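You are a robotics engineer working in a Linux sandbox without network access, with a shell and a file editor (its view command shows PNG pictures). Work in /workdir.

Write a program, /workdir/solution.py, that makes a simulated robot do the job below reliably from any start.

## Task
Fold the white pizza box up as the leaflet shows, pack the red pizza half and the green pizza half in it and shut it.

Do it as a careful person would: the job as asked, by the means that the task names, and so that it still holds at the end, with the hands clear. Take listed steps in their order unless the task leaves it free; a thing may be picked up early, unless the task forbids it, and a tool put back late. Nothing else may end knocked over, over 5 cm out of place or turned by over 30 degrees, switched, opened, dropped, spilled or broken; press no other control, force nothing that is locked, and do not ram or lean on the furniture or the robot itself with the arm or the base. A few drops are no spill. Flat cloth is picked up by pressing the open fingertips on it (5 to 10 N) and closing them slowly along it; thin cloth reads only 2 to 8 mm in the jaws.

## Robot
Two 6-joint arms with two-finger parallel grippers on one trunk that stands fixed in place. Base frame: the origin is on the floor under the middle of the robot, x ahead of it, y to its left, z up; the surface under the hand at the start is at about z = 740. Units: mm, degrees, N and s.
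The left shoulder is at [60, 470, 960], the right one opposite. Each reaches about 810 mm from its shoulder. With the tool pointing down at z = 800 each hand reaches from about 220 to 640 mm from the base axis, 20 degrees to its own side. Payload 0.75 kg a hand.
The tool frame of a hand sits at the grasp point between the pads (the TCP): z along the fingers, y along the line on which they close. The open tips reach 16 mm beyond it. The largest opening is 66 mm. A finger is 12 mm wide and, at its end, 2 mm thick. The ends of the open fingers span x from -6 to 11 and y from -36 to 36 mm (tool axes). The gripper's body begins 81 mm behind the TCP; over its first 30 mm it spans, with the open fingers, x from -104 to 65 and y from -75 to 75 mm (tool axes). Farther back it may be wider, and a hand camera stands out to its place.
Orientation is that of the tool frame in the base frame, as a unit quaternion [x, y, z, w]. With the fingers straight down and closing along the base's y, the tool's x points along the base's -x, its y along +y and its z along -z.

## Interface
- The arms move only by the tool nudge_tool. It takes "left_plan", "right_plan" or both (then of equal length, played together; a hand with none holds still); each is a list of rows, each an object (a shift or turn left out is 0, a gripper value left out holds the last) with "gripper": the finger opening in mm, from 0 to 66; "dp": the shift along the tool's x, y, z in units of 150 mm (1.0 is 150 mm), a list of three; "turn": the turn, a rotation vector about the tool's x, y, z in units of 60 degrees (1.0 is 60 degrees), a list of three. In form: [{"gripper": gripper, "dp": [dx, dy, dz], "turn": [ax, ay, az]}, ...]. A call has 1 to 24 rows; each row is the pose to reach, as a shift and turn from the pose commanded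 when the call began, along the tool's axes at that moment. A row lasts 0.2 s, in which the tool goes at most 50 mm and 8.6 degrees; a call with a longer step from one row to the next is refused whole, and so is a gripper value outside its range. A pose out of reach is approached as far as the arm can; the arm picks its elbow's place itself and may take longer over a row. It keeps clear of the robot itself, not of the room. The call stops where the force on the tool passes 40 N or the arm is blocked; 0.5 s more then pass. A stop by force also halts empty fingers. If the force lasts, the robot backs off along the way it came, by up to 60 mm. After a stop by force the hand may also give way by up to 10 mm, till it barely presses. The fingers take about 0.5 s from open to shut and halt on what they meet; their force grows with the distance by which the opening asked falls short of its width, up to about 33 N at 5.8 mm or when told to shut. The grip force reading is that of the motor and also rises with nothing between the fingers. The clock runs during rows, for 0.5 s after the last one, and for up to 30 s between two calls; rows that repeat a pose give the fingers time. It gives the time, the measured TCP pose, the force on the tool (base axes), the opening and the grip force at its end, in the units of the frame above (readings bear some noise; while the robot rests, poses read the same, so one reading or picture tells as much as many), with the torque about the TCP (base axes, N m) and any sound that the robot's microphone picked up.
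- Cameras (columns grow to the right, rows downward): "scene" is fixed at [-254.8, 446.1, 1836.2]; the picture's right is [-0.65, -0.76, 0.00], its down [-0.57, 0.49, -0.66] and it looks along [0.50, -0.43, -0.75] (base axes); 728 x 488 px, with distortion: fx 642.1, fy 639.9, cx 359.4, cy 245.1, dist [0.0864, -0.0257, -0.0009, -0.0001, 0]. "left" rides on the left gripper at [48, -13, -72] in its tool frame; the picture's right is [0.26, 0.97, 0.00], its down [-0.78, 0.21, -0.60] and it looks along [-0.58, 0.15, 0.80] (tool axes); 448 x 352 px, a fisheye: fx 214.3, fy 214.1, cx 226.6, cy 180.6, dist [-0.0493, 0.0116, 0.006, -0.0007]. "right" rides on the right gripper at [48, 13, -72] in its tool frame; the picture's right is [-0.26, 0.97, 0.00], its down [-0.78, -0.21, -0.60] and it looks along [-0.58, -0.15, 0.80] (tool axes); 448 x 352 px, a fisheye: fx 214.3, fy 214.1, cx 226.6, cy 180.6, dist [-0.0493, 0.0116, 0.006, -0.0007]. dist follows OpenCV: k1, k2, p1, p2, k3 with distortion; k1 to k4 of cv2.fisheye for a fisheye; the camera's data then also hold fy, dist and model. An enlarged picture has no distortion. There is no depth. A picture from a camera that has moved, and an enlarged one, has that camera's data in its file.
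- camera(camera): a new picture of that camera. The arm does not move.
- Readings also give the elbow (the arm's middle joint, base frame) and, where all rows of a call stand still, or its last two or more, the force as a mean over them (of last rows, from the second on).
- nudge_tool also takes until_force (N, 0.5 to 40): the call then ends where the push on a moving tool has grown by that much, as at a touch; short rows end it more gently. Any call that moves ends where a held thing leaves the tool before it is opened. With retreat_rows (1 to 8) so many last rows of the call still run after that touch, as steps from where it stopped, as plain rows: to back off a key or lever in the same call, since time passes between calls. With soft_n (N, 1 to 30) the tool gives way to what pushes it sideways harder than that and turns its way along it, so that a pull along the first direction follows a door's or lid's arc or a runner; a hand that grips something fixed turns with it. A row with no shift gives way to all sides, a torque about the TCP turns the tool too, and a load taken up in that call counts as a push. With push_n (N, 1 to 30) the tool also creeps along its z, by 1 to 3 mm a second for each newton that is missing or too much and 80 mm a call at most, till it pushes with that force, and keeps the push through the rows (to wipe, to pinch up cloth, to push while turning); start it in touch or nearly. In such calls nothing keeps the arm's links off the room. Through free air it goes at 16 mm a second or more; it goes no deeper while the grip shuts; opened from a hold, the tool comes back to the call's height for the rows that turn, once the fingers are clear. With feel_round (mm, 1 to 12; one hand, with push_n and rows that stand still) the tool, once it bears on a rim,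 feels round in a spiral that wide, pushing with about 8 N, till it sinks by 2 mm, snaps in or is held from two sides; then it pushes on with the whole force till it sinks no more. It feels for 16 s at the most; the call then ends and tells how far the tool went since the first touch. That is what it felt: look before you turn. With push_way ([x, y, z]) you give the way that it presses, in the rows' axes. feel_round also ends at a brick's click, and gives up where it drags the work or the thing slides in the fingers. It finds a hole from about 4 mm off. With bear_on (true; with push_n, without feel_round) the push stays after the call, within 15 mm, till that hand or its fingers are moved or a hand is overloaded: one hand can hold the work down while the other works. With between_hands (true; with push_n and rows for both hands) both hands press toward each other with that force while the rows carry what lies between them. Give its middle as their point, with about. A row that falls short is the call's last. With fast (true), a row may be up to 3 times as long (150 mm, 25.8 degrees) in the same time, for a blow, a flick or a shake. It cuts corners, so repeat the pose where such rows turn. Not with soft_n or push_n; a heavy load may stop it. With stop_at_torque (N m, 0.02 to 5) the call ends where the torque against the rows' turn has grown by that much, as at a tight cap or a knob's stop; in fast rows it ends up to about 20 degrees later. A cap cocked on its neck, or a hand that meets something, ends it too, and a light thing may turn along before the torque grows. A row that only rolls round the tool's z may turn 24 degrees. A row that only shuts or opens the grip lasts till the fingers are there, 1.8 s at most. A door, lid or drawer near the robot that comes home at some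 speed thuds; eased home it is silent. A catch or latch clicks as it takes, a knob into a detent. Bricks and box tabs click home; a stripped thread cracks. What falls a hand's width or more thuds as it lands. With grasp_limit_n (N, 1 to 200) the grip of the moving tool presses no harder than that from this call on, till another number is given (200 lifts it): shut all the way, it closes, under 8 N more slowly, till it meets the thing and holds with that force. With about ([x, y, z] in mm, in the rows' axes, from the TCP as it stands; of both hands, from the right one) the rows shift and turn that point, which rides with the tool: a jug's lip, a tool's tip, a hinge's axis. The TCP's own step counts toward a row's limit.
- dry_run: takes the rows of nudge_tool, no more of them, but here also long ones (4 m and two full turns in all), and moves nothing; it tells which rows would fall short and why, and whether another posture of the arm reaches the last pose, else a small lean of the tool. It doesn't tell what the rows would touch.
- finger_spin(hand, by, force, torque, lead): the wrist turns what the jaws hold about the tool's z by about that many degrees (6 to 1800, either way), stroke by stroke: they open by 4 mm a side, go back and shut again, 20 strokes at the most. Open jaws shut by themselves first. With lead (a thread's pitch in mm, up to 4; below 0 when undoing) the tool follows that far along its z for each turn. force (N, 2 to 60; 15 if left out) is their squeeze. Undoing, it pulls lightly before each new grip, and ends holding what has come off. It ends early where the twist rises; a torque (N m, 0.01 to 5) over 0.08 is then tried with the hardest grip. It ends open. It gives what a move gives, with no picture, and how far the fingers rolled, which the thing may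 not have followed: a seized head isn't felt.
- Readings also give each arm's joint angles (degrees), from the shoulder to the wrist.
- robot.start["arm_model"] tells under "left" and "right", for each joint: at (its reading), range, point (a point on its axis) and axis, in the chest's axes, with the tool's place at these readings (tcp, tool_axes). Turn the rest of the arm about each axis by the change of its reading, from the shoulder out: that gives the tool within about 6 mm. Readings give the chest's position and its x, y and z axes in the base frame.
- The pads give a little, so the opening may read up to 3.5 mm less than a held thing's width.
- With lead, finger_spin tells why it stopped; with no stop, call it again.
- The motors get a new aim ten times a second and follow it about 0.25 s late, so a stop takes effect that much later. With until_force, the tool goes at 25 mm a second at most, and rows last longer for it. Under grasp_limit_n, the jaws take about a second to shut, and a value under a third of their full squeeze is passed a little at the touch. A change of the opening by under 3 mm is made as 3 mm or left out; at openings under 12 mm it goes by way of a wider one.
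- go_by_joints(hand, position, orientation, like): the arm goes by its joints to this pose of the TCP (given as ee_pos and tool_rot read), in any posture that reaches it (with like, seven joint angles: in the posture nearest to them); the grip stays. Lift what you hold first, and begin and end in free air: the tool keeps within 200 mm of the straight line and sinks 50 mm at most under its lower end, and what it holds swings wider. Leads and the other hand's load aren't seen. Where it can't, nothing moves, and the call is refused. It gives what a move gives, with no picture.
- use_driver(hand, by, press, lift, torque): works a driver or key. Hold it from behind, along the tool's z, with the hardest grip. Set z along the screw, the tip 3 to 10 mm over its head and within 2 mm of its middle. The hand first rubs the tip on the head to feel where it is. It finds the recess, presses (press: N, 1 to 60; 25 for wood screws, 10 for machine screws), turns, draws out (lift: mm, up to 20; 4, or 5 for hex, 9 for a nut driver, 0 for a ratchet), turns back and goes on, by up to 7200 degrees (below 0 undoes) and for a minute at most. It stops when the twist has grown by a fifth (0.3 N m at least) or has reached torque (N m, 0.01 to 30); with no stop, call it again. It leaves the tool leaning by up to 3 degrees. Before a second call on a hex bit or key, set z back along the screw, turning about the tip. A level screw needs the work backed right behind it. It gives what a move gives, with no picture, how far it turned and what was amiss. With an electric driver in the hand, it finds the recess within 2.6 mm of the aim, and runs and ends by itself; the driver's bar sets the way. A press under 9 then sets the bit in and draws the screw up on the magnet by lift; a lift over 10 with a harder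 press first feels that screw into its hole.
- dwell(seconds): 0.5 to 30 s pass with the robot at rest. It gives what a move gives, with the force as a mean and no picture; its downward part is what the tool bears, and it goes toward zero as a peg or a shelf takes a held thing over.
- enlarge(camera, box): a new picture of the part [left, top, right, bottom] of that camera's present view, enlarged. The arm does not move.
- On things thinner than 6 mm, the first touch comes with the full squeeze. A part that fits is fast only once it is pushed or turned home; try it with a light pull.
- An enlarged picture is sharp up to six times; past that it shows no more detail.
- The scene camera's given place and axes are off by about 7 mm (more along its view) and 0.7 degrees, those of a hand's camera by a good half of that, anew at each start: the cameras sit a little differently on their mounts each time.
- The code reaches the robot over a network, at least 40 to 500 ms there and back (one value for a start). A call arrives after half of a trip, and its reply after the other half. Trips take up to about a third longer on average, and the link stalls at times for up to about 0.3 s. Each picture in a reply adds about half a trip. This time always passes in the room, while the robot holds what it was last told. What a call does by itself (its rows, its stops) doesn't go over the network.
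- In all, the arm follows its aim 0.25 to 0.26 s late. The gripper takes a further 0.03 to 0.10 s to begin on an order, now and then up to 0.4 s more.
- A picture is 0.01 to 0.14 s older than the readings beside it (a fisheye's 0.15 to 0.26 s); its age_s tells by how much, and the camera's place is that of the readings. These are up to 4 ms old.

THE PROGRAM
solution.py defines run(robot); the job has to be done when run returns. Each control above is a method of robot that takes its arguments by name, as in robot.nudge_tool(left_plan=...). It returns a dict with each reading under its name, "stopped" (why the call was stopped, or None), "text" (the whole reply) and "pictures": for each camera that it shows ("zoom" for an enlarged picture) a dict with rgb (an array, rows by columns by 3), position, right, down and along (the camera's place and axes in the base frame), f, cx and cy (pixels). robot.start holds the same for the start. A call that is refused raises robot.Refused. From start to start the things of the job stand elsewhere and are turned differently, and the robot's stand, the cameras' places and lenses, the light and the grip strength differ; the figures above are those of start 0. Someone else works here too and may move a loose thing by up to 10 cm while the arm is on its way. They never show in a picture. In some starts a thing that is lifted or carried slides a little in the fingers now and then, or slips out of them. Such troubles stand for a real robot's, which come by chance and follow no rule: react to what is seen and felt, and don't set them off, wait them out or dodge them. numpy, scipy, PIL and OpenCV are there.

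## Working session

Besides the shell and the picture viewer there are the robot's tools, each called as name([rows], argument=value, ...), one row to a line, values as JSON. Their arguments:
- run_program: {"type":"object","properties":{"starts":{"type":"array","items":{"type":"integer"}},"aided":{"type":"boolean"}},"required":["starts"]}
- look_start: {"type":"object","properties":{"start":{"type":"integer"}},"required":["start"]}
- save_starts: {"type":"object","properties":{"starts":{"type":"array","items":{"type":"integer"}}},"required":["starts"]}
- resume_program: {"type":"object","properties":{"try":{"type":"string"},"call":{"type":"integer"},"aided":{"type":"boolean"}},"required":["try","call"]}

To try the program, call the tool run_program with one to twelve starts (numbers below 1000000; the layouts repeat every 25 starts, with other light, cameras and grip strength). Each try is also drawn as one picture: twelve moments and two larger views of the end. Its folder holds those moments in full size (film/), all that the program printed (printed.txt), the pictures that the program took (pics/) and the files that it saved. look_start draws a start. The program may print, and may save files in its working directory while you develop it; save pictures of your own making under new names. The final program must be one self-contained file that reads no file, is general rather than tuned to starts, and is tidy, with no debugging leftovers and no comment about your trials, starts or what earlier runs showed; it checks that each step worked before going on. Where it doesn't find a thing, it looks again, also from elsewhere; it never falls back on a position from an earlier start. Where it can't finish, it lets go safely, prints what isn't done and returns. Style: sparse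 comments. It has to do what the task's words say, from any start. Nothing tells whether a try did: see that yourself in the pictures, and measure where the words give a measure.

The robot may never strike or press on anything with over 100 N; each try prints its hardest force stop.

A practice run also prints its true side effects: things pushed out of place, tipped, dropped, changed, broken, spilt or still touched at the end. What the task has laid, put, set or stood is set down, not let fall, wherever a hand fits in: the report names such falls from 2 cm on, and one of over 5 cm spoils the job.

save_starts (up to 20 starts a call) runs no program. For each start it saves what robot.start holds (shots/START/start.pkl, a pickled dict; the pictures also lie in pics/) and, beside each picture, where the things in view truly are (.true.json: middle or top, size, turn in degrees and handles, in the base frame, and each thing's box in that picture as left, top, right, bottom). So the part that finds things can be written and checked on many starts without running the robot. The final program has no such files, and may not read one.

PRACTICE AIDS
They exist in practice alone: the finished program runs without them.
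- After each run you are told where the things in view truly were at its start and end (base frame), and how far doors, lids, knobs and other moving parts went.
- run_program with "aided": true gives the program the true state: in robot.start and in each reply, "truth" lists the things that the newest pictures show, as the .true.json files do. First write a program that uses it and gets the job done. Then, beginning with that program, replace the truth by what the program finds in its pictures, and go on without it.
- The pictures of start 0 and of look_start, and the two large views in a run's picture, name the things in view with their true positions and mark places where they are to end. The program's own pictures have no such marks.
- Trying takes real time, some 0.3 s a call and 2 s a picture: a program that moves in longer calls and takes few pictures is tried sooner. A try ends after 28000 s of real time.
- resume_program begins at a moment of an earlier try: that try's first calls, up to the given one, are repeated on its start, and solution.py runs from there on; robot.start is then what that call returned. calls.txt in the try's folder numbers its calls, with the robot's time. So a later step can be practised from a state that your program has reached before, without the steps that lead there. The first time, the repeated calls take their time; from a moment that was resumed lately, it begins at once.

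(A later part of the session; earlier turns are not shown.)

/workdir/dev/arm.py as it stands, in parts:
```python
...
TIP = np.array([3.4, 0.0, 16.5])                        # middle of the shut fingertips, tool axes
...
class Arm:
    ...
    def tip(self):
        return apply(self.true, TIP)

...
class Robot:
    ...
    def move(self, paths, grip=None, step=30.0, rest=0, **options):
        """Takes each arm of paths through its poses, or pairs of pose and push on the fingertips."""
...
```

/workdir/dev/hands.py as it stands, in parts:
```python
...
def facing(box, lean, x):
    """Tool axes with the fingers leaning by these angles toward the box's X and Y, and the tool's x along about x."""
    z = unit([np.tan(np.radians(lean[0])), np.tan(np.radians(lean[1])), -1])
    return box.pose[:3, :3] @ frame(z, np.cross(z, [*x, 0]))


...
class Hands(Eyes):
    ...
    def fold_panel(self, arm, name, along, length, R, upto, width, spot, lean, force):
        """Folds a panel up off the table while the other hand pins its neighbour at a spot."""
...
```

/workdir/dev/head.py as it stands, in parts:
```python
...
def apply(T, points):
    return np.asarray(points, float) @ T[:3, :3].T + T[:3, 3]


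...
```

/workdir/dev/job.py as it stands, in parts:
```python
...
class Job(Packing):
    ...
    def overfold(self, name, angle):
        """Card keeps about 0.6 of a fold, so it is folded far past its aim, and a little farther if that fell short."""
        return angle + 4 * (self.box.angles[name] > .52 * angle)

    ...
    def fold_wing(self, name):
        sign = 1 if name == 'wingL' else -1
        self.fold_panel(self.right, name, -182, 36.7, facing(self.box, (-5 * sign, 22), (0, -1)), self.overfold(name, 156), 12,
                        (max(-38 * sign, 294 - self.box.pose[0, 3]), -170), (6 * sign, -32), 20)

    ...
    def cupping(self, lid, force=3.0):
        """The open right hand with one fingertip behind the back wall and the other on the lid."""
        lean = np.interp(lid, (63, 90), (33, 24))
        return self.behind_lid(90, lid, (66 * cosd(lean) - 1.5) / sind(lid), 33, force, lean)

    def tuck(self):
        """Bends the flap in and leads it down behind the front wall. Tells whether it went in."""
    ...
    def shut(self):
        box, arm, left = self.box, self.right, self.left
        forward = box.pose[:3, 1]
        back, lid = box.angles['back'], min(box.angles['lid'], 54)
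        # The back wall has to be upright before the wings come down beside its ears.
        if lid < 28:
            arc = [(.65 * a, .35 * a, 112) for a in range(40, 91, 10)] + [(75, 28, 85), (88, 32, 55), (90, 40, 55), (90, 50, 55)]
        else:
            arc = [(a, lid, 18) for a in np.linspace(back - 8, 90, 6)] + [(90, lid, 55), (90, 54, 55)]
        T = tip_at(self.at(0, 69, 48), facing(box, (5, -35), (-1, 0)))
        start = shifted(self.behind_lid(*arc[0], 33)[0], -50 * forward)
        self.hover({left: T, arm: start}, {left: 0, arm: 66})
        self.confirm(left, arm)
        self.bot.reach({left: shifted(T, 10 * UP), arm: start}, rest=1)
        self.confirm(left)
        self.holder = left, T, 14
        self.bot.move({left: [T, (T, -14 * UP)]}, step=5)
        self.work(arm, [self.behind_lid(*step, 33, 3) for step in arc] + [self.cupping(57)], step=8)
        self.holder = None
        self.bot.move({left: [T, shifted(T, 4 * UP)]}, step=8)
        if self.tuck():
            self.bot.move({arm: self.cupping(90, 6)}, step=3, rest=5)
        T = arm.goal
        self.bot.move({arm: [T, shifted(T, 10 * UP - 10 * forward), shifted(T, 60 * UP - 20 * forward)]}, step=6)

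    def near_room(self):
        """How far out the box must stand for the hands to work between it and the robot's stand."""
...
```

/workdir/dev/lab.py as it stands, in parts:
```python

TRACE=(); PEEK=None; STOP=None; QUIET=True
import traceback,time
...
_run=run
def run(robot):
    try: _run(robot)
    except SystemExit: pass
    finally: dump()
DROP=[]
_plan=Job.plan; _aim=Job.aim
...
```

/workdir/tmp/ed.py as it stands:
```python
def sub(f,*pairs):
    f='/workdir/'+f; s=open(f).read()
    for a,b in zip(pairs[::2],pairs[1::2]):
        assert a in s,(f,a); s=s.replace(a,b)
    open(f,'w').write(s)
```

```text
truly, parts that move: white pizza box lid turns from 90 (shut) to 0 (open) degrees: 0 at the start, 0 to 95.5 on the way, 95.5 at the end; white pizza box right lid wing turns from 90 (shut) to 0 (open) degrees: 0 at the start, 0 to 161.9 on the way, 95 at the end; white pizza box back wall turns from 90 (shut) to 0 (open) degrees: -0 at the start, -0.5 to 90.6 on the way, 87.4 at the end; white pizza box right back ear turns from 90 (shut) to 0 (open) degrees: 0 at the start, -63.3 to 155.2 on the way, 89.4 at the end; white pizza box lid flap turns from 90 (shut) to 0 (open) degrees: 0 at the start, 0 to 107.9 on the way, 84 at the end; white pizza box left lid wing turns from 90 (shut) to 0 (open) degrees: 0 at the start, 0 to 161.1 on the way, 93.5 at the end; white pizza box right front ear turns from 90 (shut) to 0 (open) degrees: -0 at the start, -63.3 to 158.5 on the way, 89.6 at the end; white pizza box left back ear turns from 90 (shut) to 0 (open) degrees: 0 at the start, -74.6 to 149.4 on the way, 89.5 at the end
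first [-10.   0.  -1.] gauge [ 7. -3. -0.] box 388 34 -6 near 369 edge 208 board 520 (522)
5 place  ; 8 sideL =93 fearL=-41 bearL=-40 ; 10 place  ; 13 sideR =93 fearR=-33 bearR=-34 ; 16 bearR sideR=86 =92 ; 19 fearR =92 ; 22 bearL =88 ; 25 fearL =91 ; 29 front =90 top=90 inner=90 c2  !top:81>90 inner:98>90; 31 top =90 c2 ; 33 place  ; 36 wingL =94 ; 39 wingR =81 ;    stop 413 turn_up:1244<fold_panel:1253<fold_wing:1575 row 1 (right hand): the held thing left the tool; the c
42 wingR =95 ; 45 flap =53 ; 48 back =42 ; 50 place   !red[ 4.  0. -5. -0.  0. -0.]; 53 red  [ 5. -2. -1.] ; 55 aside  s0.59 [37. -2. -0.] ; 57 green  [37. -2. -1.] [219. -37. -64.] ; 60 green  [37. -2. -1.] [-36.  -2.  -2.] ; 63 lid back=87 =97 flap=84 wingL=90 ; The box is folded, packed and shut.

start 411: the program ran to its end; ended at 1146 s after 670 calls; force stops 0; side effects: none; picture: runs/084_start411/film.png
truly, at the start (base frame, mm): white pizza box middle [363.0, 42.0, 741.0], turned 168.0 degrees; red pizza half middle [560.0, 48.0, 756.0], turned 89.0 degrees; white pizza box inside top [363.0, 40.0, 743.0], turned 168.0 degrees; green pizza half middle [558.0, -42.0, 756.0], turned -91.0 degrees; white pizza box inner wall middle [393.0, 182.0, 741.0], turned to 0.0 degrees (shut 90.0, open 0.0); white pizza box wall top middle [388.0, 157.0, 741.0], turned to -0.0 degrees (shut 90.0, open 0.0); white pizza box front wall middle [383.0, 132.0, 741.0], turned to -0.0 degrees (shut 90.0, open 0.0); white pizza box right front ear middle [286.0, 155.0, 741.0], turned to -0.0 degrees (shut 90.0, open 0.0); white pizza box left front ear middle [480.0, 113.0, 741.0], turned to -0.0 degrees (shut 90.0, open 0.0); white pizza box lid middle [326.0, -132.0, 741.0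], turned to -0.0 degrees (shut 90.0, open 0.0); white pizza box right side middle [266.0, 63.0, 741.0], turned to -0.0 degrees (shut 90.0, open 0.0); white pizza box back wall middle [344.0, -48.0, 741.0], turned to -0.0 degrees (shut 90.0, open 0.0); white pizza box left lid wing middle [412.0, -154.0, 741.0], turned to 0.0 degrees (shut 90.0, open 0.0); white pizza box right lid wing middle [238.0, -116.0, 741.0], turned to 0.0 degrees (shut 90.0, open 0.0); white pizza box lid flap middle [309.0, -212.0, 741.0], turned to 0.0 degrees (shut 90.0, open 0.0); white pizza box left back ear middle [441.0, -68.0, 741.0], turned to 0.0 degrees (shut 90.0, open 0.0)
truly, at the end (base frame, mm): white pizza box middle [328.0, 8.0, 741.0], turned 179.0 degrees; white pizza box inside top [328.0, 6.0, 743.0], turned 179.0 degrees; white pizza box wall top middle [329.0, 74.0, 787.0], turned to 88.5 degrees (shut 90.0, open 0.0); white pizza box front wall middle [329.0, 77.0, 764.0], turned to 89.4 degrees (shut 90.0, open 0.0); white pizza box inner wall middle [329.0, 70.0, 764.0], turned to 90.6 degrees (shut 90.0, open 0.0); white pizza box lid middle [328.0, 1.0, 783.0], turned to 95.5 degrees (shut 90.0, open 0.0); white pizza box lid flap middle [329.0, 66.0, 762.0], turned to 84.1 degrees (shut 90.0, open 0.0); white pizza box right lid wing middle [256.0, 3.0, 766.0], turned to 88.8 degrees (shut 90.0, open 0.0); white pizza box right side middle [252.0, 9.0, 764.0], turned to 89.7 degrees (shut 90.0, open 0.0); white pizza box back wall middle [328.0, -62.0, 764.0], turned to 87.4 degrees (shut 90.0, open 0.0); white pizza box left side middle [404.0, 7.0, 764.0], turned to 91.5 degrees (shut 90.0, open 0.0); parasol canopy middle [348.0, -435.0, 760.0], turned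 -90.0 degrees; toy serving board middle [558.0, 2.0, 744.0], turned -91.0 degrees; parasol pole middle [493.0, -460.0, 806.0], turned -90.0 degrees; peg strip middle [493.0, -460.0, 748.0], turned 90.0 degrees
truly, parts that move: white pizza box inner wall turns from 90 (shut) to 0 (open) degrees: 0 at the start, -0.4 to 109.3 on the way, 90.6 at the end; white pizza box wall top turns from 90 (shut) to 0 (open) degrees: -0 at the start, -0 to 98.4 on the way, 88.5 at the end; white pizza box front wall turns from 90 (shut) to 0 (open) degrees: -0 at the start, -0 to 89.9 on the way, 89.4 at the end; white pizza box right front ear turns from 90 (shut) to 0 (open) degrees: -0 at the start, -68.3 to 156.8 on the way, 89.6 at the end; white pizza box left front ear turns from 90 (shut) to 0 (open) degrees: -0 at the start, -73.5 to 154.3 on the way, 89.6 at the end; white pizza box lid turns from 90 (shut) to 0 (open) degrees: -0 at the start, -0.3 to 95.5 on the way, 95.5 at the end; white pizza box right side turns from 90 (shut) to 0 (open) degrees: -0 at the start, -0 to 157.5 on the way, 89.7 at the end; white pizza box back wall turns from 90 (shut) to 0 (open) degrees: -0 at the start, -0.6 to 90.6 on the way, 87.4 at the end
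first [ 2. -2. -0.] gauge [2. 0. 0.] box 364 41 -12 near 373 edge 172 board 500 (502)
5 place  ; 8 sideL =78 ; 10 place  ; 13 sideR =94 fearR=-37 bearR=-39 ; 16 bearR =93 ; 19 fearR =91 ; 21 place  ; 24 sideL =93 fearL=-40 bearL=-40 ; 27 bearL sideL=86 =91 ; 30 fearL =90 ;    stop 328 fold_front:1550 row 3 (left hand): the held thing left the tool; the co
34 front =90 top=90 inner=90 c2  !top:81>90 inner:98>90; 36 top =90 c2 ; 38 place  ; 41 wingL =101 ; 43 place  ;    stop 452 turn_up:1244<fold_panel:1253<fold_wing:1575 row 6 (right hand): the held thing left the tool; the c
46 wingR =83 ;    stop 478 turn_up:1244<fold_panel:1253<fold_wing:1575 row 5 (right hand): the held thing left the tool; the c
49 wingR =89 ; 52 flap =53 ; 55 back =41 ; 57 place  ; 60 red  [ 6. -2. -0.] ; 62 aside  [35. -1. -0.] ; 65 green  s0.57 [34. -1. -0.] [-37.  -0.   0.] ; 68 lid back=90 =93 flap=84 wingL=90  !wingL:100>90; The box is folded, packed and shut.

start 417: the program ran to its end; ended at 1328 s after 714 calls; force stops 0; side effects: none; picture: runs/084_start417/film.png
truly, at the start (base frame, mm): white pizza box middle [319.0, -1.0, 741.0], turned -173.0 degrees; red pizza half middle [545.0, 131.0, 756.0], turned 94.0 degrees; white pizza box inside top [319.0, -3.0, 743.0], turned -173.0 degrees; green pizza half middle [551.0, 41.0, 756.0], turned -86.0 degrees; white pizza box left front ear middle [405.0, 105.0, 741.0], turned to -0.0 degrees (shut 90.0, open 0.0); white pizza box inner wall middle [300.0, 141.0, 741.0], turned to 0.0 degrees (shut 90.0, open 0.0); white pizza box wall top middle [303.0, 116.0, 741.0], turned to -0.0 degrees (shut 90.0, open 0.0); white pizza box front wall middle [307.0, 90.0, 741.0], turned to -0.0 degrees (shut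 90.0, open 0.0); white pizza box left side middle [417.0, 12.0, 741.0], turned to -0.0 degrees (shut 90.0, open 0.0); toy serving board middle [548.0, 86.0, 744.0], turned -86.0 degrees; white pizza box right front ear middle [208.0, 80.0, 741.0], turned to -0.0 degrees (shut 90.0, open 0.0); white pizza box right back ear middle [232.0, -104.0, 741.0], turned to 0.0 degrees (shut 90.0, open 0.0); white pizza box back wall middle [330.0, -92.0, 741.0], turned to -0.0 degrees (shut 90.0, open 0.0); white pizza box right side middle [220.0, -14.0, 741.0], turned to -0.0 degrees (shut 90.0, open 0.0); white pizza box right lid wing middle [254.0, -192.0, 741.0], turned to 0.0 degrees (shut 90.0, open 0.0); white pizza box left back ear middle [428.0, -79.0, 741.0], turned to 0.0 degrees (shut 90.0, open 0.0)
truly, at the end (base frame, mm): white pizza box middle [330.0, 10.0, 741.0], turned 180.0 degrees; white pizza box inside top [330.0, 8.0, 743.0], turned 180.0 degrees; white pizza box wall top middle [330.0, 76.0, 787.0], turned to 88.4 degrees (shut 90.0, open 0.0); white pizza box front wall middle [330.0, 79.0, 764.0], turned to 89.4 degrees (shut 90.0, open 0.0); white pizza box inner wall middle [330.0, 72.0, 764.0], turned to 90.7 degrees (shut 90.0, open 0.0); white pizza box lid middle [330.0, 3.0, 783.0], turned to 95.5 degrees (shut 90.0, open 0.0); white pizza box lid flap middle [330.0, 68.0, 762.0], turned to 84.1 degrees (shut 90.0, open 0.0); white pizza box right lid wing middle [257.0, 5.0, 766.0], turned to 88.0 degrees (shut 90.0, open 0.0); white pizza box right side middle [253.0, 11.0, 764.0], turned to 89.7 degrees (shut 90.0, open 0.0); white pizza box right back ear middle [278.0, -55.0, 764.0], turned to 89.7 degrees (shut 90.0, open 0.0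); white pizza box back wall middle [329.0, -60.0, 764.0], turned to 87.4 degrees (shut 90.0, open 0.0); white pizza box left side middle [405.0, 10.0, 764.0], turned to 91.5 degrees (shut 90.0, open 0.0); parasol canopy middle [348.0, -385.0, 760.0], turned -90.0 degrees; toy serving board middle [548.0, 77.0, 744.0], turned -86.0 degrees; parasol pole middle [493.0, -410.0, 806.0], turned -90.0 degrees; peg strip middle [493.0, -410.0, 748.0], turned 90.0 degrees
truly, parts that move: white pizza box left front ear turns from 90 (shut) to 0 (open) degrees: -0 at the start, -74 to 152.7 on the way, 89.6 at the end; white pizza box inner wall turns from 90 (shut) to 0 (open) degrees: 0 at the start, -1.2 to 109.3 on the way, 90.7 at the end; white pizza box wall top turns from 90 (shut) to 0 (open) degrees: -0 at the start, -0 to 98.6 on the way, 88.4 at the end; white pizza box front wall turns from 90 (shut) to 0 (open) degrees: -0 at the start, -0 to 90.5 on the way, 89.4 at the end; white pizza box left side turns from 90 (shut) to 0 (open) degrees: -0 at the start, -0 to 159.3 on the way, 91.5 at the end; white pizza box right front ear turns from 90 (shut) to 0 (open) degrees: -0 at the start, -68.1 to 156.9 on the way, 89.6 at the end; white pizza box right back ear turns from 90 (shut) to 0 (open) degrees: 0 at the start, -68.1 to 154 on the way, 89.7 at the end; white pizza box back wall turns from 90 (shut) to 0 (open) degrees: -0 at the start, -0.5 to 90.6 on the way, 87.4 at the end
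first [ 1. -2.  1.] gauge [-1.  2.  0.] box 318 0 7 near 368 edge 172 board 484 (482)
5 place  [-10.   3.   2.] ; 7 place  ; 10 sideL =77 ; 12 place  ; 15 sideR =94 fearR=-37 bearR=-38 ; 18 bearR =92 ; 21 fearR sideR=82 =91 ; 23 place  ; 26 sideL =94 fearL=-41 bearL=-41 ; 29 bearL sideL=86 =91 ; 32 fearL =90 ; 36 front =90 top=90 inner=90 c2  !top:81>90 inner:98>90; 38 top =90 c2 ; 40 place  ; 43 wingL =93 ; 45 place  ;    stop 477 turn_up:1244<fold_panel:1253<fold_wing:1575 row 6 (right hand): the held thing left the tool; the c
48 wingR =86 ;    stop 507 turn_up:1244<fold_panel:1253<fold_wing:1575 row 5 (right hand): the held thing left the tool; the c
51 wingR =88 ; 54 flap =54 ; 57 back =42 ; 59 place   !red[ 5.  1. -5. -0. -0. -0.]; 62 red  [ 7. -1. -0.] ; 64 aside  [37. -1. -0.] ; 67 green  [36. -1. -0.] [-35.  -3. 180.] ; 70 lid back=87 =96 flap=84 ; The box is folded, packed and shut.

start 422: the program ran to its end; ended at 1255 s after 694 calls; force stops 0; side effects: none; picture: runs/084_start422/film.png
truly, at the start (base frame, mm): white pizza box middle [336.0, 144.0, 741.0], turned 156.0 degrees; red pizza half middle [543.0, 122.0, 756.0], turned 100.0 degrees; white pizza box inside top [335.0, 142.0, 743.0], turned 156.0 degrees; green pizza half middle [558.0, 33.0, 756.0], turned -80.0 degrees; white pizza box left lid wing middle [343.0, -58.0, 741.0], turned to 0.0 degrees (shut 90.0, open 0.0); white pizza box inner wall middle [394.0, 274.0, 741.0], turned to -0.0 degrees (shut 90.0, open 0.0); white pizza box wall top middle [384.0, 251.0, 741.0], turned to -0.0 degrees (shut 90.0, open 0.0); white pizza box front wall middle [373.0, 227.0, 741.0], turned to -0.0 degrees (shut 90.0, open 0.0); white pizza box right front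 ear middle [284.0, 270.0, 741.0], turned to -0.0 degrees (shut 90.0, open 0.0); white pizza box left back ear middle [389.0, 20.0, 741.0], turned to 0.0 degrees (shut 90.0, open 0.0); white pizza box lid middle [263.0, -19.0, 741.0], turned to -0.0 degrees (shut 90.0, open 0.0); white pizza box lid flap middle [229.0, -94.0, 741.0], turned to 0.0 degrees (shut 90.0, open 0.0); white pizza box back wall middle [298.0, 60.0, 741.0], turned to -0.0 degrees (shut 90.0, open 0.0); white pizza box right side middle [245.0, 184.0, 741.0], turned to 0.0 degrees (shut 90.0, open 0.0); white pizza box left front ear middle [465.0, 189.0, 741.0], turned to -0.0 degrees (shut 90.0, open 0.0); white pizza box left side middle [426.0, 103.0, 741.0], turned to -0.0 degrees (shut 90.0, open 0.0)
truly, at the end (base frame, mm): white pizza box middle [327.0, 9.0, 741.0], turned 179.0 degrees; white pizza box inside top [327.0, 7.0, 743.0], turned 179.0 degrees; white pizza box wall top middle [328.0, 75.0, 787.0], turned to 88.9 degrees (shut 90.0, open 0.0); white pizza box right front ear middle [280.0, 75.0, 764.0], turned to 89.6 degrees (shut 90.0, open 0.0); white pizza box front wall middle [328.0, 78.0, 764.0], turned to 89.3 degrees (shut 90.0, open 0.0); white pizza box inner wall middle [328.0, 71.0, 764.0], turned to 90.2 degrees (shut 90.0, open 0.0); white pizza box lid middle [327.0, 2.0, 783.0], turned to 95.5 degrees (shut 90.0, open 0.0); white pizza box lid flap middle [328.0, 66.0, 762.0], turned to 84.0 degrees (shut 90.0, open 0.0); white pizza box right lid wing middle [256.0, 4.0, 766.0], turned to 91.0 degrees (shut 90.0, open 0.0); white pizza box right side middle [251.0, 10.0, 764.0], turned to 90.0 degrees (shut 90.0, open 0.0); white pizza box back wall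 middle [327.0, -61.0, 764.0], turned to 87.4 degrees (shut 90.0, open 0.0); white pizza box left side middle [403.0, 8.0, 764.0], turned to 91.6 degrees (shut 90.0, open 0.0); toy serving board middle [552.0, 67.0, 744.0], turned -80.0 degrees; parasol canopy middle [348.0, -435.0, 760.0], turned -90.0 degrees; parasol pole middle [493.0, -460.0, 806.0], turned -90.0 degrees; peg strip middle [493.0, -460.0, 748.0], turned 90.0 degrees
truly, parts that move: white pizza box left lid wing turns from 90 (shut) to 0 (open) degrees: 0 at the start, 0 to 160 on the way, 94.2 at the end; white pizza box inner wall turns from 90 (shut) to 0 (open) degrees: -0 at the start, -0 to 109.3 on the way, 90.2 at the end; white pizza box wall top turns from 90 (shut) to 0 (open) degrees: -0 at the start, -0 to 99 on the way, 88.9 at the end; white pizza box front wall turns from 90 (shut) to 0 (open) degrees: -0 at the start, -0 to 90.6 on the way, 89.3 at the end; white pizza box right front ear turns from 90 (shut) to 0 (open) degrees: -0 at the start, -70 to 158.3 on the way, 89.6 at the end; white pizza box left back ear turns from 90 (shut) to 0 (open) degrees: 0 at the start, -73.3 to 154.1 on the way, 89.5 at the end; white pizza box lid turns from 90 (shut) to 0 (open) degrees: -0 at the start, -0.2 to 95.5 on the way, 95.5 at the end; white pizza box lid flap turns from 90 (shut) to 0 (open) degrees: 0 at the start, 0 to 107.5 on the way, 84 at the end
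first [ 2. -2. -0.] gauge [-0.  1.  0.] box 335 145 -24 near 374 edge 176 board 480 (478)
5 place  [ 2. 12. -4.] ; 7 place  ; 10 sideL =77 ; 12 place  ; 15 sideR =94 fearR=-39 bearR=-40 ; 18 bearR =93 ; 21 fearR =93 ; 23 place  ; 26 sideL =93 fearL=-40 bearL=-40 bearR=85 ; 29 bearL sideL=87 =91 ; 32 fearL =91 ;    stop 329 fold_front:1544 row 3 (left hand): the held thing left the tool; the co
   stop 331 fold_front:1550 row 4 (left hand): the held thing left the tool; the co
36 front =90 top=90 inner=90 sideR=90 c2  !top:81>90 inner:98>90; 38 top =90 c2 ; 40 place  ; 43 wingL =87 [ 4. -2. -2.] ; 46 wingL =95 ; 48 place  ; 51 wingR =85 ; 54 wingR =92 ; 57 flap =55 ; 60 back =41 lid=5 ; 62 place  ; 65 red  [ 4. -2. -1.] ; 67 aside  [36. -2. -1.] ; 70 green  [37. -2. -1.] [-35.  -5. 179.] ; 73 lid back=87 =96 flap=84 ; The box is folded, packed and shut.

start 424: the program ran to its end; ended at 1091 s after 658 calls; force stops 0; side effects: none; picture: runs/084_start424/film.png
truly, at the start (base frame, mm): white pizza box middle [384.0, 98.0, 741.0], turned 171.0 degrees; red pizza half middle [582.0, 103.0, 756.0], turned 91.0 degrees; white pizza box inside top [383.0, 97.0, 743.0], turned 171.0 degrees; green pizza half middle [584.0, 13.0, 756.0], turned -89.0 degrees; white pizza box lid middle [357.0, -78.0, 741.0], turned to -0.0 degrees (shut 90.0, open 0.0); white pizza box right lid wing middle [269.0, -67.0, 741.0], turned to 0.0 degrees (shut 90.0, open 0.0); white pizza box lid flap middle [344.0, -159.0, 741.0], turned to 0.0 degrees (shut 90.0, open 0.0); white pizza box back wall middle [370.0, 8.0, 741.0], turned to -0.0 degrees (shut 90.0, open 0.0); white pizza box left lid wing middle [444.0, -94.0, 741.0], turned to 0.0 degrees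 (shut 90.0, open 0.0); white pizza box right back ear middle [272.0, 23.0, 741.0], turned to 0.0 degrees (shut 90.0, open 0.0); white pizza box left back ear middle [468.0, -7.0, 741.0], turned to 0.0 degrees (shut 90.0, open 0.0); white pizza box inner wall middle [405.0, 240.0, 741.0], turned to 0.0 degrees (shut 90.0, open 0.0); white pizza box wall top middle [401.0, 215.0, 741.0], turned to -0.0 degrees (shut 90.0, open 0.0); white pizza box front wall middle [398.0, 189.0, 741.0], turned to -0.0 degrees (shut 90.0, open 0.0); white pizza box right side middle [286.0, 113.0, 741.0], turned to -0.0 degrees (shut 90.0, open 0.0); white pizza box right front ear middle [300.0, 207.0, 741.0], turned to -0.0 degrees (shut 90.0, open 0.0)
truly, at the end (base frame, mm): white pizza box middle [329.0, 4.0, 741.0], turned 179.0 degrees; white pizza box inside top [329.0, 2.0, 743.0], turned 179.0 degrees; white pizza box wall top middle [330.0, 70.0, 787.0], turned to 89.0 degrees (shut 90.0, open 0.0); white pizza box right front ear middle [282.0, 70.0, 764.0], turned to 89.6 degrees (shut 90.0, open 0.0); white pizza box front wall middle [330.0, 73.0, 764.0], turned to 89.4 degrees (shut 90.0, open 0.0); white pizza box inner wall middle [330.0, 66.0, 764.0], turned to 90.1 degrees (shut 90.0, open 0.0); white pizza box lid middle [329.0, -3.0, 783.0], turned to 95.5 degrees (shut 90.0, open 0.0); white pizza box lid flap middle [330.0, 62.0, 762.0], turned to 84.1 degrees (shut 90.0, open 0.0); white pizza box right lid wing middle [258.0, 0.0, 766.0], turned to 91.6 degrees (shut 90.0, open 0.0); white pizza box right side middle [253.0, 5.0, 764.0], turned to 89.7 degrees (shut 90.0, open 0.0); white pizza box back wall middle [329.0, -66.0, 764.0], turned to 87.4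 degrees (shut 90.0, open 0.0); white pizza box left side middle [405.0, 3.0, 764.0], turned to 91.6 degrees (shut 90.0, open 0.0); parasol canopy middle [398.0, -435.0, 760.0], turned -90.0 degrees; toy serving board middle [583.0, 48.0, 744.0], turned -89.0 degrees; parasol pole middle [543.0, -460.0, 806.0], turned -90.0 degrees; peg strip middle [543.0, -460.0, 748.0], turned 90.0 degrees
truly, parts that move: white pizza box lid turns from 90 (shut) to 0 (open) degrees: -0 at the start, -0.1 to 95.5 on the way, 95.5 at the end; white pizza box right lid wing turns from 90 (shut) to 0 (open) degrees: 0 at the start, 0 to 155.5 on the way, 91.6 at the end; white pizza box lid flap turns from 90 (shut) to 0 (open) degrees: 0 at the start, 0 to 105.7 on the way, 84.1 at the end; white pizza box back wall turns from 90 (shut) to 0 (open) degrees: -0 at the start, -0.6 to 90.6 on the way, 87.4 at the end; white pizza box left lid wing turns from 90 (shut) to 0 (open) degrees: 0 at the start, 0 to 171.6 on the way, 98.6 at the end; white pizza box right back ear turns from 90 (shut) to 0 (open) degrees: 0 at the start, -68.3 to 156.5 on the way, 89.5 at the end; white pizza box left back ear turns from 90 (shut) to 0 (open) degrees: 0 at the start, -75.3 to 153.9 on the way, 89.5 at the end; white pizza box inner wall turns from 90 (shut) to 0 (open) degrees: 0 at the start, -1.4 to 109.5 on the way, 90.1 at the end
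first [-7. -8.  1.] gauge [-0.  6.  1.] box 383 104 -8 near 371 edge 200 board 520 (522)
5 place  [ 5. 10. -2.] ; 8 sideL =94 fearL=-42 bearL=-41 ; 10 place  ; 13 sideR =94 fearR=-37 bearR=-34 ; 16 bearR sideR=86 =93 ; 19 fearR =93 ; 22 bearL =91 ; 25 fearL =91 ; 29 front =90 top=90 inner=90 c2  !top:80>90 inner:99>90; 31 top =90 c2 ; 33 place  ; 36 wingL =99 ;    stop 390 turn_up:1244<fold_panel:1253<fold_wing:1575 row 7 (right hand): the held thing left the tool; the c
39 wingR =88 ; 42 flap =55 ; 45 wingR =92 ; 48 back =44 ; 50 place  ; 53 red  [ 5. -2. -1.] ; 55 aside  [36.  0. -1.] ; 57 green  [36.  0. -1.] [ 222.    8. -116.] ; 60 green  [36.  0. -1.] [-36.  -2. 179.] ; 63 lid back=87 =97 flap=84 wingL=90  !wingL:99>90; The box is folded, packed and shut.
```

```bash
cd /workdir; rm -rf dev_084; cp -r dev dev_084; for r in 411 424 416; do python3 tmp/log.py 084_start$r wingL -l | grep -E "turn_up|dwell" | sed -E 's/<fold_panel:[0-9]+<fold_wing:[0-9]+//' | cut -c1-150; echo; done; grep -n "" solution.py | sed -n 1236,1249p
```

```text
397 turn_up:1226   | r tip 82 -186 16 err 1 1 3 P 0 0 0 F 1 1 4 w66 || 4 -1 
398 turn_up:1226   | r tip 81 -187 14 err 0 0 1 P 0 0 0 F 2 2 3 w66 || 4 -1 
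399 turn_up:1228   | r tip 74 -189 5 err -1 -1 -0 P -14 0 -3 F 13 1 4 w66 || 4 -1 
400 turn_up:1229   | r tip 55 -189 29 err 3 -2 -1 P -4 0 1 F 13 6 -4 w66 || 5 -2 wingL=62
401 turn_up:1231   | r tip 55 -189 31 err 3 -2 -0 P -4 0 1 F 9 4 -3 w59 || 5 -2 wingL=69
402 turn_up:1236   | r tip 52 -190 21 err 3 -3 -3 P -4 -0 -3 F 4 -0 4 w42 || 5 -2 wingL=88
403 turn_up:1236   | r tip 52 -191 20 err 6 -3 -1 P -5 -0 -3 F 11 3 5 w30 || 5 -2 wingL=108
404 turn_up:1236   | r tip 38 -189 11 err -5 -1 -6 P -7 -0 -4 F 4 -2 5 w13 || 5 -2 wingL=170
406 turn_up:1244   | r tip 42 -190 62 err -1 -2 -4 P 0 0 0 F -1 -0 -4 w12 || 5 -2 wingL=102

343 turn_up:1226   | r tip 82 -189 14 err 1 -1 1 P 0 0 0 F 1 1 3 w66 || 3 -2 
344 turn_up:1228   | r tip 73 -188 5 err -2 -1 -0 P -14 0 -3 F 11 -1 6 w66 || 3 -2 
345 turn_up:1229   | r tip 55 -189 29 err 3 -2 -2 P -4 0 1 F 13 6 -4 w66 || 4 -3 wingL=60
346 turn_up:1231   | r tip 54 -189 31 err 3 -2 -0 P -4 0 1 F 4 0 -2 w52 || 4 -3 wingL=74
347 turn_up:1236   | r tip 53 -189 24 err 5 -2 0 P -4 -0 -3 F 8 1 5 w29 || 4 -3 wingL=96
348 turn_up:1236   | r tip 46 -190 19 err 1 -2 -2 P -6 -0 -3 F 8 0 4 w14 || 5 -3 wingL=138
349 turn_up:1236   | r tip 41 -189 13 err -1 -2 -3 P -5 -0 -4 F 4 -0 7 w14 || 5 -3 wingL=158
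351 turn_up:1244   | r tip 44 -190 63 err 1 -2 -3 P 0 0 0 F 0 -0 -5 w11 || 5 -3 wingL=101

399 turn_up:1226   | r tip 82 -186 16 err 1 1 3 P 0 0 0 F 1 2 3 w66 || 2 -2 
400 turn_up:1226   | r tip 82 -187 15 err 1 1 2 P 0 0 0 F -0 1 2 w66 || 2 -2 
401 turn_up:1226   | r tip 80 -188 14 err -1 -0 1 P 0 0 0 F -4 -3 1 w66 || 2 -2 
402 turn_up:1228   | r tip 75 -189 5 err 0 -1 -0 P -14 0 -3 F 12 -1 5 w66 || 2 -2 
403 turn_up:1229   | r tip 56 -191 29 err 4 -3 -1 P -4 -0 1 F 12 5 -4 w66 || 4 -3 wingL=59
404 turn_up:1231   | r tip 56 -191 32 err 4 -3 1 P -4 -0 1 F 6 0 -2 w55 || 4 -3 wingL=70
405 turn_up:1236   | r tip 52 -189 23 err 4 -2 -1 P -5 0 -3 F 4 -1 5 w38 || 4 -3 wingL=88
406 turn_up:1236   | r tip 45 -189 16 err 0 -1 -5 P -6 0 -3 F 5 -0 5 w20 || 4 -3 wingL=144
407 turn_up:1236   | r tip 45 -189 15 err 2 -1 -2 P -6 0 -4 F 8 0 11 w16 || 4 -3 wingL=150
409 turn_up:1244   | r tip 44 -190 62 err 1 -2 -5 P 0 0 0 F -0 -0 -5 w13 || 4 -3 wingL=89

1236:            self.work(arm, [(T, push + extra) for T, push in (behind(a, width) for a in leg)], step=6)
1237:        T, push = arm.goal, arm.push
1238:        for extra in range(2, 21, 2):
1239:            if gap(arm.true, T)[:3] @ crease.out(upto + 90) < 1 or arm.force[2] > 26:
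1240:                break
1241:            self.work(arm, [(T, push + extra * crease.out(upto + 90))], rest=6)
1242:        self.bot.call('dwell', seconds=5)
1243:        away = shifted(T, (upto < 120) * 25 * out)
1244:        self.work(arm, [away, shifted(away, 10 * UP), shifted(away, 50 * UP)])
1245:
1246:    def fold_panel(self, arm, name, along, length, R, upto, width, spot, lean, force):
1247:        """Folds a panel up off the table while the other hand pins its neighbour at a spot."""
1248:        crease, start = Crease(self.box, name, along), self.box.angles[name]
1249:        self.pin(arm, tip_at(crease.at(0, length + 5) + 15 * UP, R, crease.outer(R, 66)), 66, spot, lean, force)
```

```bash
cd /workdir && for r in 411 409; do python3 tmp/log.py 084_start$r wingR -l | grep -E "turn_up|dwell" | sed -E 's/<fold_panel:[0-9]+<fold_wing:[0-9]+//' | cut -c1-130; echo; done
```

```text
442 turn_up:1226   | r tip -80 -186 15 err 1 2 2 P 0 0 0 F 1 2 3 w66 || 3 1 
443 turn_up:1226   | r tip -81 -186 13 err 1 1 -0 P 0 0 0 F 2 1 3 w66 || 3 1 
444 turn_up:1228   | r tip -73 -189 5 err 2 -2 0 P 14 -0 -3 F -13 -1 -2 w66 || 3 -0 
445 turn_up:1229   | r tip -58 -189 27 err -6 -2 -4 P 4 0 1 F -7 -3 -5 w66 || 3 -0 wingR=57
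446 turn_up:1231   | r tip -53 -188 31 err -1 -1 -0 P 4 0 1 F -5 -1 -6 w52 || 3 -0 wingR=78
447 turn_up:1236   | r tip -54 -188 21 err -6 -1 -4 P 3 -0 -3 F -11 -7 7 w36 || 3 -0 wingR=89
448 turn_up:1236   | r tip -51 -188 18 err -6 -1 -3 P 5 -0 -3 F -10 -6 6 w23 || 3 -0 wingR=123
449 turn_up:1236   | r tip -50 -188 16 err -7 -0 -1 P 6 -0 -4 F -13 -7 12 w17 || 3 -0 wingR=138
450 turn_up:1241   | r tip -49 -188 15 err -6 -0 -2 P 7 -0 -5 F -13 -6 12 w17 || 3 -0 wingR=141
452 turn_up:1244   stopped in row 6 (right hand): the held thing left the tool;
453 turn_up:1244   | r tip -45 -190 62 err -2 -2 -5 P 0 0 0 F -1 -0 -6 w12 || 3 -0 wingR=84
471 turn_up:1226   | r tip -81 -187 14 err -0 1 0 P 0 0 0 F 1 3 2 w66 || -0 0 
472 turn_up:1229   | r tip -46 -189 33 err 6 -2 2 P 4 0 1 F -1 -2 -4 w66 || -0 0 
473 turn_up:1231   | r tip -46 -189 33 err 5 -1 1 P 4 0 1 F 3 6 -2 w53 || -0 0 wingR=93
474 turn_up:1236   | r tip -55 -189 19 err -7 -2 -6 P 0 -0 -3 F -8 -5 3 w16 || -0 0 wingR=126
475 turn_up:1236   | r tip -54 -189 18 err -10 -1 -2 P 1 -0 -3 F -12 -9 13 w14 || -0 0 wingR=129
476 turn_up:1236   | r tip -48 -189 14 err -6 -1 -2 P 3 -0 -4 F -11 -7 11 w17 || -0 0 wingR=150
478 turn_up:1244   stopped in row 5 (right hand): the held thing left the tool;
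479 turn_up:1244   | r tip -44 -189 63 err -2 -2 -3 P 0 0 0 F -0 -2 -5 w13 || -0 0 wingR=89

379 turn_up:1226   | r tip -80 -185 16 err 1 2 2 P 0 0 0 F 1 2 3 w66 || 1 1 
380 turn_up:1226   | r tip -80 -187 14 err 1 1 -0 P 0 0 0 F 0 2 3 w66 || 1 1 
381 turn_up:1228   | r tip -73 -189 6 err 2 -1 0 P 14 0 -3 F -13 -3 1 w66 || 1 0 
382 turn_up:1229   | r tip -56 -189 29 err -4 -1 -3 P 4 0 1 F -5 -1 -7 w66 || 1 0 wingR=61
383 turn_up:1231   | r tip -53 -188 31 err -2 -1 -1 P 4 0 1 F -6 -3 -6 w56 || 1 0 wingR=74
384 turn_up:1236   | r tip -53 -188 22 err -5 -1 -3 P 4 -0 -3 F -8 -5 5 w41 || 1 0 wingR=85
385 turn_up:1236   | r tip -54 -187 19 err -9 0 -2 P 5 -0 -3 F -11 -9 8 w29 || 1 0 wingR=104
386 turn_up:1236   | r tip -51 -187 14 err -8 1 -3 P 6 -0 -4 F -13 -7 10 w19 || 1 0 wingR=139
388 turn_up:1244   | r tip -45 -186 63 err -3 2 -4 P 0 0 0 F -1 -2 -4 w12 || 1 0 wingR=82
405 turn_up:1226   | r tip -79 -186 16 err 2 2 1 P 0 0 0 F 2 4 0 w66 || -1 0 
406 turn_up:1226   | r tip -80 -188 15 err 1 -0 0 P 0 0 0 F -1 1 2 w66 || -1 0 
407 turn_up:1229   | r tip -46 -190 32 err 5 -3 -0 P 4 0 1 F -1 -1 -5 w66 || -1 0 
408 turn_up:1231   | r tip -51 -185 33 err 1 2 1 P 4 0 1 F -1 -0 -3 w23 || -1 0 wingR=112
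409 turn_up:1236   | r tip -51 -187 21 err -3 1 -4 P 2 -0 -3 F -6 -5 5 w13 || -1 0 wingR=135
410 turn_up:1236   | r tip -48 -187 18 err -4 1 -3 P 3 -0 -3 F -8 -5 9 w14 || -1 0 wingR=144
411 turn_up:1236   | r tip -44 -186 13 err -3 1 -3 P 4 -0 -4 F -9 -7 7 w14 || -1 0 wingR=158
413 turn_up:1244   stopped in row 1 (right hand): the held thing left the tool;
414 turn_up:1244   | r tip -46 -187 64 err -4 1 -2 P 0 0 0 F -2 -0 -4 w11 || -1 0 wingR=96
```

```bash
cd /workdir && for r in 084_start411 084_start424 084_start405 081_start318; do python3 tmp/log.py $r lid | grep -E "tuck|shut" | tail -8 | sed -E 's/<shut:[0-9]+//; s/w[0-9]+//g' | cut -c1-170; echo; done; grep -n "" solution.py | sed -n 1604,1622p | cut -c1-120
```

```text
658 tuck:1614      | l tip -0 57 80 err -0 -1 2 P 0 -5 0 F -4 10 2  || 1 1 flap=100 lid=63
659 tuck:1621      | l tip -0 56 69 err -0 -0 1 P 0 -4 0 F -1 3 3  | r tip -1 -45 53 err -1 -2 -2 P -0 5 -4 F -5 -10 4  || 1 1 lid=72 back=86
660 tuck:1621      | l tip -0 55 64 err -0 1 1 P 0 -4 0 F -2 5 3  | r tip -1 -44 51 err -1 -1 -1 P 0 4 -4 F -5 -8 4  || 1 1 flap=104 lid=74
661 tuck:1621      | l tip -0 56 51 err -0 1 0 P 0 -4 0 F 1 2 3  | r tip -1 -43 47 err -1 -1 0 P 0 4 -4 F -5 -11 7  || 1 1 lid=80
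662 tuck:1624      | r tip -0 -45 41 err -0 -3 -3 P 0 1 -6 F -4 -7 6  || 1 -2 flap=97 lid=86
663 tuck:1626      | l tip -0 90 75 err -0 -0 -1 P 0 0 0 F 5 -7 -3  || 1 -3 lid=88 flap=90
664 shut:1650      | r tip -0 -44 32 err -0 -4 -4 P 0 0 -6 F -5 -8 6  || 1 -3 back=88 lid=95 flap=85
665 shut:1652      | r tip -1 -61 94 err -1 -1 -2 P 0 0 0 F 4 6 -4  || 1 -2 

646 tuck:1614      | l tip -1 58 80 err -1 -0 2 P 0 -5 0 F -5 10 3  || -0 1 flap=98
647 tuck:1621      | l tip 1 54 71 err 1 -2 3 P -0 -4 0 F 1 2 4  | r tip 0 -45 53 err 0 -2 -1 P -0 5 -4 F -5 -8 3  || 1 -0 lid=73 back=84 bearR=89
648 tuck:1621      | l tip -0 55 65 err -0 -0 2 P -0 -4 0 F -1 6 4  | r tip -0 -44 51 err -0 -1 -1 P 0 4 -4 F -3 -6 3  || 1 -0 lid=75
649 tuck:1621      | l tip -0 54 53 err -0 -1 2 P -0 -4 0 F 2 0 4  | r tip 0 -43 47 err 0 -1 0 P 0 4 -4 F -4 -9 5  || 1 -0 flap=106 lid=80
650 tuck:1624      | r tip 0 -43 43 err 0 -1 -1 P 0 1 -6 F -2 -5 8  || 1 -1 flap=103 back=86 lid=83
651 tuck:1626      | l tip -0 89 75 err -0 -1 -1 P 0 0 0 F 4 -7 -3  || -0 -2 lid=86 flap=91
652 shut:1650      | r tip -0 -44 31 err -0 -4 -4 P -0 0 -6 F -4 -5 4  || -0 -2 lid=96 flap=84
653 shut:1652      | r tip 1 -63 94 err 1 -2 -2 P 0 0 0 F 4 5 -4  || -0 -1 

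710 tuck:1614      | l tip -1 58 79 err -1 0 1 P -0 -5 0 F -4 10 3  || 1 3 flap=96 lid=64 back=89
711 tuck:1621      | l tip -0 57 69 err -0 1 1 P -0 -4 0 F -3 7 3  | r tip -2 -44 52 err -2 -0 -2 P 0 5 -4 F -3 -8 3  || 1 3 lid=73 back=85
712 tuck:1621      | l tip -0 56 65 err -0 -0 2 P -0 -4 0 F -2 5 3  | r tip -2 -43 51 err -2 -0 -1 P 0 4 -4 F -6 -11 5  || 1 2 flap=100 lid=75 bearR=90
713 tuck:1621      | l tip -0 55 53 err -0 -1 2 P -0 -4 0 F 2 1 3  | r tip -2 -42 46 err -2 -0 -0 P 0 4 -4 F -5 -9 6  || 1 2 flap=106 lid=80
714 tuck:1624      | r tip -2 -42 43 err -2 -1 -1 P -0 1 -6 F -5 -6 9  || 2 2 flap=103 lid=83
715 tuck:1626      | l tip -1 91 76 err -1 -0 -0 P 0 0 0 F 4 -7 -3  || 2 1 lid=86 flap=91
716 shut:1650      | r tip -2 -44 31 err -2 -3 -5 P 0 0 -6 F -5 -9 6  || 2 1 back=88 lid=95 flap=84
717 shut:1652      | r tip -1 -60 94 err -1 0 -1 P 0 0 0 F 5 6 -4  || 2 1 

644 tuck:1594      | l tip -0 61 76 err -0 3 -2 P 0 -5 0 F -4 11 0  || 2 2 flap=96
645 tuck:1601      | l tip 0 58 68 err 0 1 0 P -0 -4 0 F -1 5 1  | r tip -1 -41 58 err -1 3 4 P -0 5 -4 F -5 -10 7  || 2 2 flap=105 lid=61
646 tuck:1601      | l tip 0 56 64 err 0 -0 1 P -0 -4 0 F 1 3 2  | r tip -1 -40 57 err -1 3 5 P 0 4 -4 F -4 -9 8  || 3 2 flap=109 lid=63
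647 tuck:1601      | l tip -0 56 53 err -0 -0 2 P -0 -4 0 F 3 1 2  | r tip -0 -38 53 err -0 4 7 P -0 4 -4 F -5 -10 9  || 3 3 flap=112 lid=68
648 tuck:1604      | r tip -0 -44 41 err -0 -3 -3 P -0 1 -6 F -2 -3 5  || 3 -1 flap=100 back=86 lid=84 bearR=89
649 tuck:1606      | l tip -0 91 76 err -0 -1 0 P 0 0 0 F 5 -6 -3  || 2 -2 flap=91
650 shut:1630      | r tip -1 -44 32 err -1 -3 -4 P -0 0 -6 F -2 -6 5  || 2 -2 back=89 lid=94 flap=86
651 shut:1632      | r tip -1 -60 96 err -1 0 0 P 0 0 0 F 3 6 -3  || 2 0 

1604:    def cupping(self, lid, force=3.0):
1605:        """The open right hand with one fingertip behind the back wall and the other on the lid."""
1606:        lean = np.interp(lid, (63, 90), (33, 24))
1607:        return self.behind_lid(90, lid, (66 * cosd(lean) - 1.5) / sind(lid), 33, force, lean)
1608:
1609:    def tuck(self):
1610:        """Bends the flap in and leads it down behind the front wall. Tells whether it went in."""
1611:        arm, right, forward = self.left, self.right, self.box.pose[:3, 1]
1612:        R, crease = facing(self.box, (5, -25), (-1, 0)), Crease(self.box.copy(back=90, lid=63), 'flap')
1613:        self.bot.move({arm: tool_at(self.at(0, 95, 62), R), right: self.cupping(63)}, step=8)
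1614:        self.bot.move({arm: [(tool_at(crease.at(flap, 36.7, 2) + 8 * UP, R), (55 - flap) / 10 * forward)
1615:                             for flap in (55, 65, 80, 95, 102)]}, step=4)
1616:        for y in (56.5, 53.5, 50.5):
1617:            for lid, z in ((67, 68), (70, 63), (77, 51)):
1618:                # The box slides with the hand that cups it.
1619:                slid = np.clip((right.tip - apply(right.goal, TIP)) @ forward, -6, 0)
1620:                T, push = self.cupping(lid, 4)
1621:                self.bot.move({arm: (tool_at(self.at(0, y + slid, z), R), -4 * forward), right: (T, push + 3 * forw
1622:            inside = arm.tip[2] < TABLE + 55
```

```bash
cd /workdir && python3 - <<'E'
import sys; sys.path.insert(0,'tmp')
from ed import sub
sub('dev/job.py','''        if self.tuck():
            self.bot.move({arm: self.cupping(90, 6)}, step=3, rest=5)
''','''        if self.tuck():
            for force in range(1, 9):
                self.bot.move({arm: self.cupping(90, force)}, step=3, rest=3)
                if arm.tip[2] < apply(arm.goal, TIP)[2] + .5:
                    break
''','''        sign = 1 if name == 'wingL' else -1
        self.fold_panel(self.right, name, -182, 36.7, facing(self.box, (-5 * sign, 22), (0, -1)), self.overfold(name, 156), 12,
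''','''        """A wing is folded in two goes, since the second, from upright, is the more exact."""
        sign, upto = 1 if name == 'wingL' else -1, 148 if self.box.angles[name] < 45 else 160
        self.fold_panel(self.right, name, -182, 36.7, facing(self.box, (-5 * sign, 22), (0, -1)), upto, 12,
''')
sub('dev/lab.py','''    try: _run(robot)
''','''    try:
        _run(robot)
        if WAIT: print([(x['name'][16:],x['angle']) for x in robot.camera(camera='scene').get('truth',[]) if 'lid' in x['name'] and 'angle' in x]); robot.dwell(seconds=30); robot.dwell(seconds=30)
''',"TRACE=(); ","WAIT=False; TRACE=(); ")
E
grep -n "def truth_box" -A14 dev/dbg.py | head -30; ./mk @084_start411/40 @084_start424/33 WAIT=True
```

```text
6:def truth_box(tr,box=None):
7-    box=box.copy() if box else Box(np.eye(4)); box.known=[]
8-    for x in tr or []:
9-        if x['name']=='white pizza box':
10-            box.pose=planar(*x['centre'][:2],x['yaw']-180); box.tilt=x['tilt']; box.z=x['centre'][2]; box.known.append('base')
11-        elif x['name'][16:] in SHORT and 'now' in x: box.angles[SHORT[x['name'][16:]]]=x['now']; box.known.append(SHORT[x['name'][16:]])
12-    return box
13-def overlay(view,box,name,scale=2):
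14-    im=cv2.resize(view.rgb.astype(np.uint8)[...,::-1],None,fx=scale,fy=scale,interpolation=cv2.INTER_CUBIC)
15-    c,_=cv2.findContours(cv2.resize(view.hidden,None,fx=scale,fy=scale),cv2.RETR_LIST,cv2.CHAIN_APPROX_SIMPLE); cv2.drawContours(im,c,-1,(255,120,0),1)
16-    own,_,uv,n,faint=box.edges(view)
17-    for p,f in zip(uv,faint): cv2.circle(im,tuple(int(round(v)) for v in (p+.5)*scale-.5),1,(0,140,255) if f else (0,255,0),-1)
18-    if name: cv2.imwrite(name,im)
19-    return im
20-import base64Traceback (most recent call last):
  File "/workdir/./mk", line 10, in <module>
    f=glob.glob(f'/workdir/runs/{run}*/ck_{name}.pkl')[0]; raw=open(f,'rb').read()
      ~~~~~~~~~~~~~~~~~~~~~~~~~~~~~~~~~~~~~~~~~~~~~~~~^^^
IndexError: list index out of range
```

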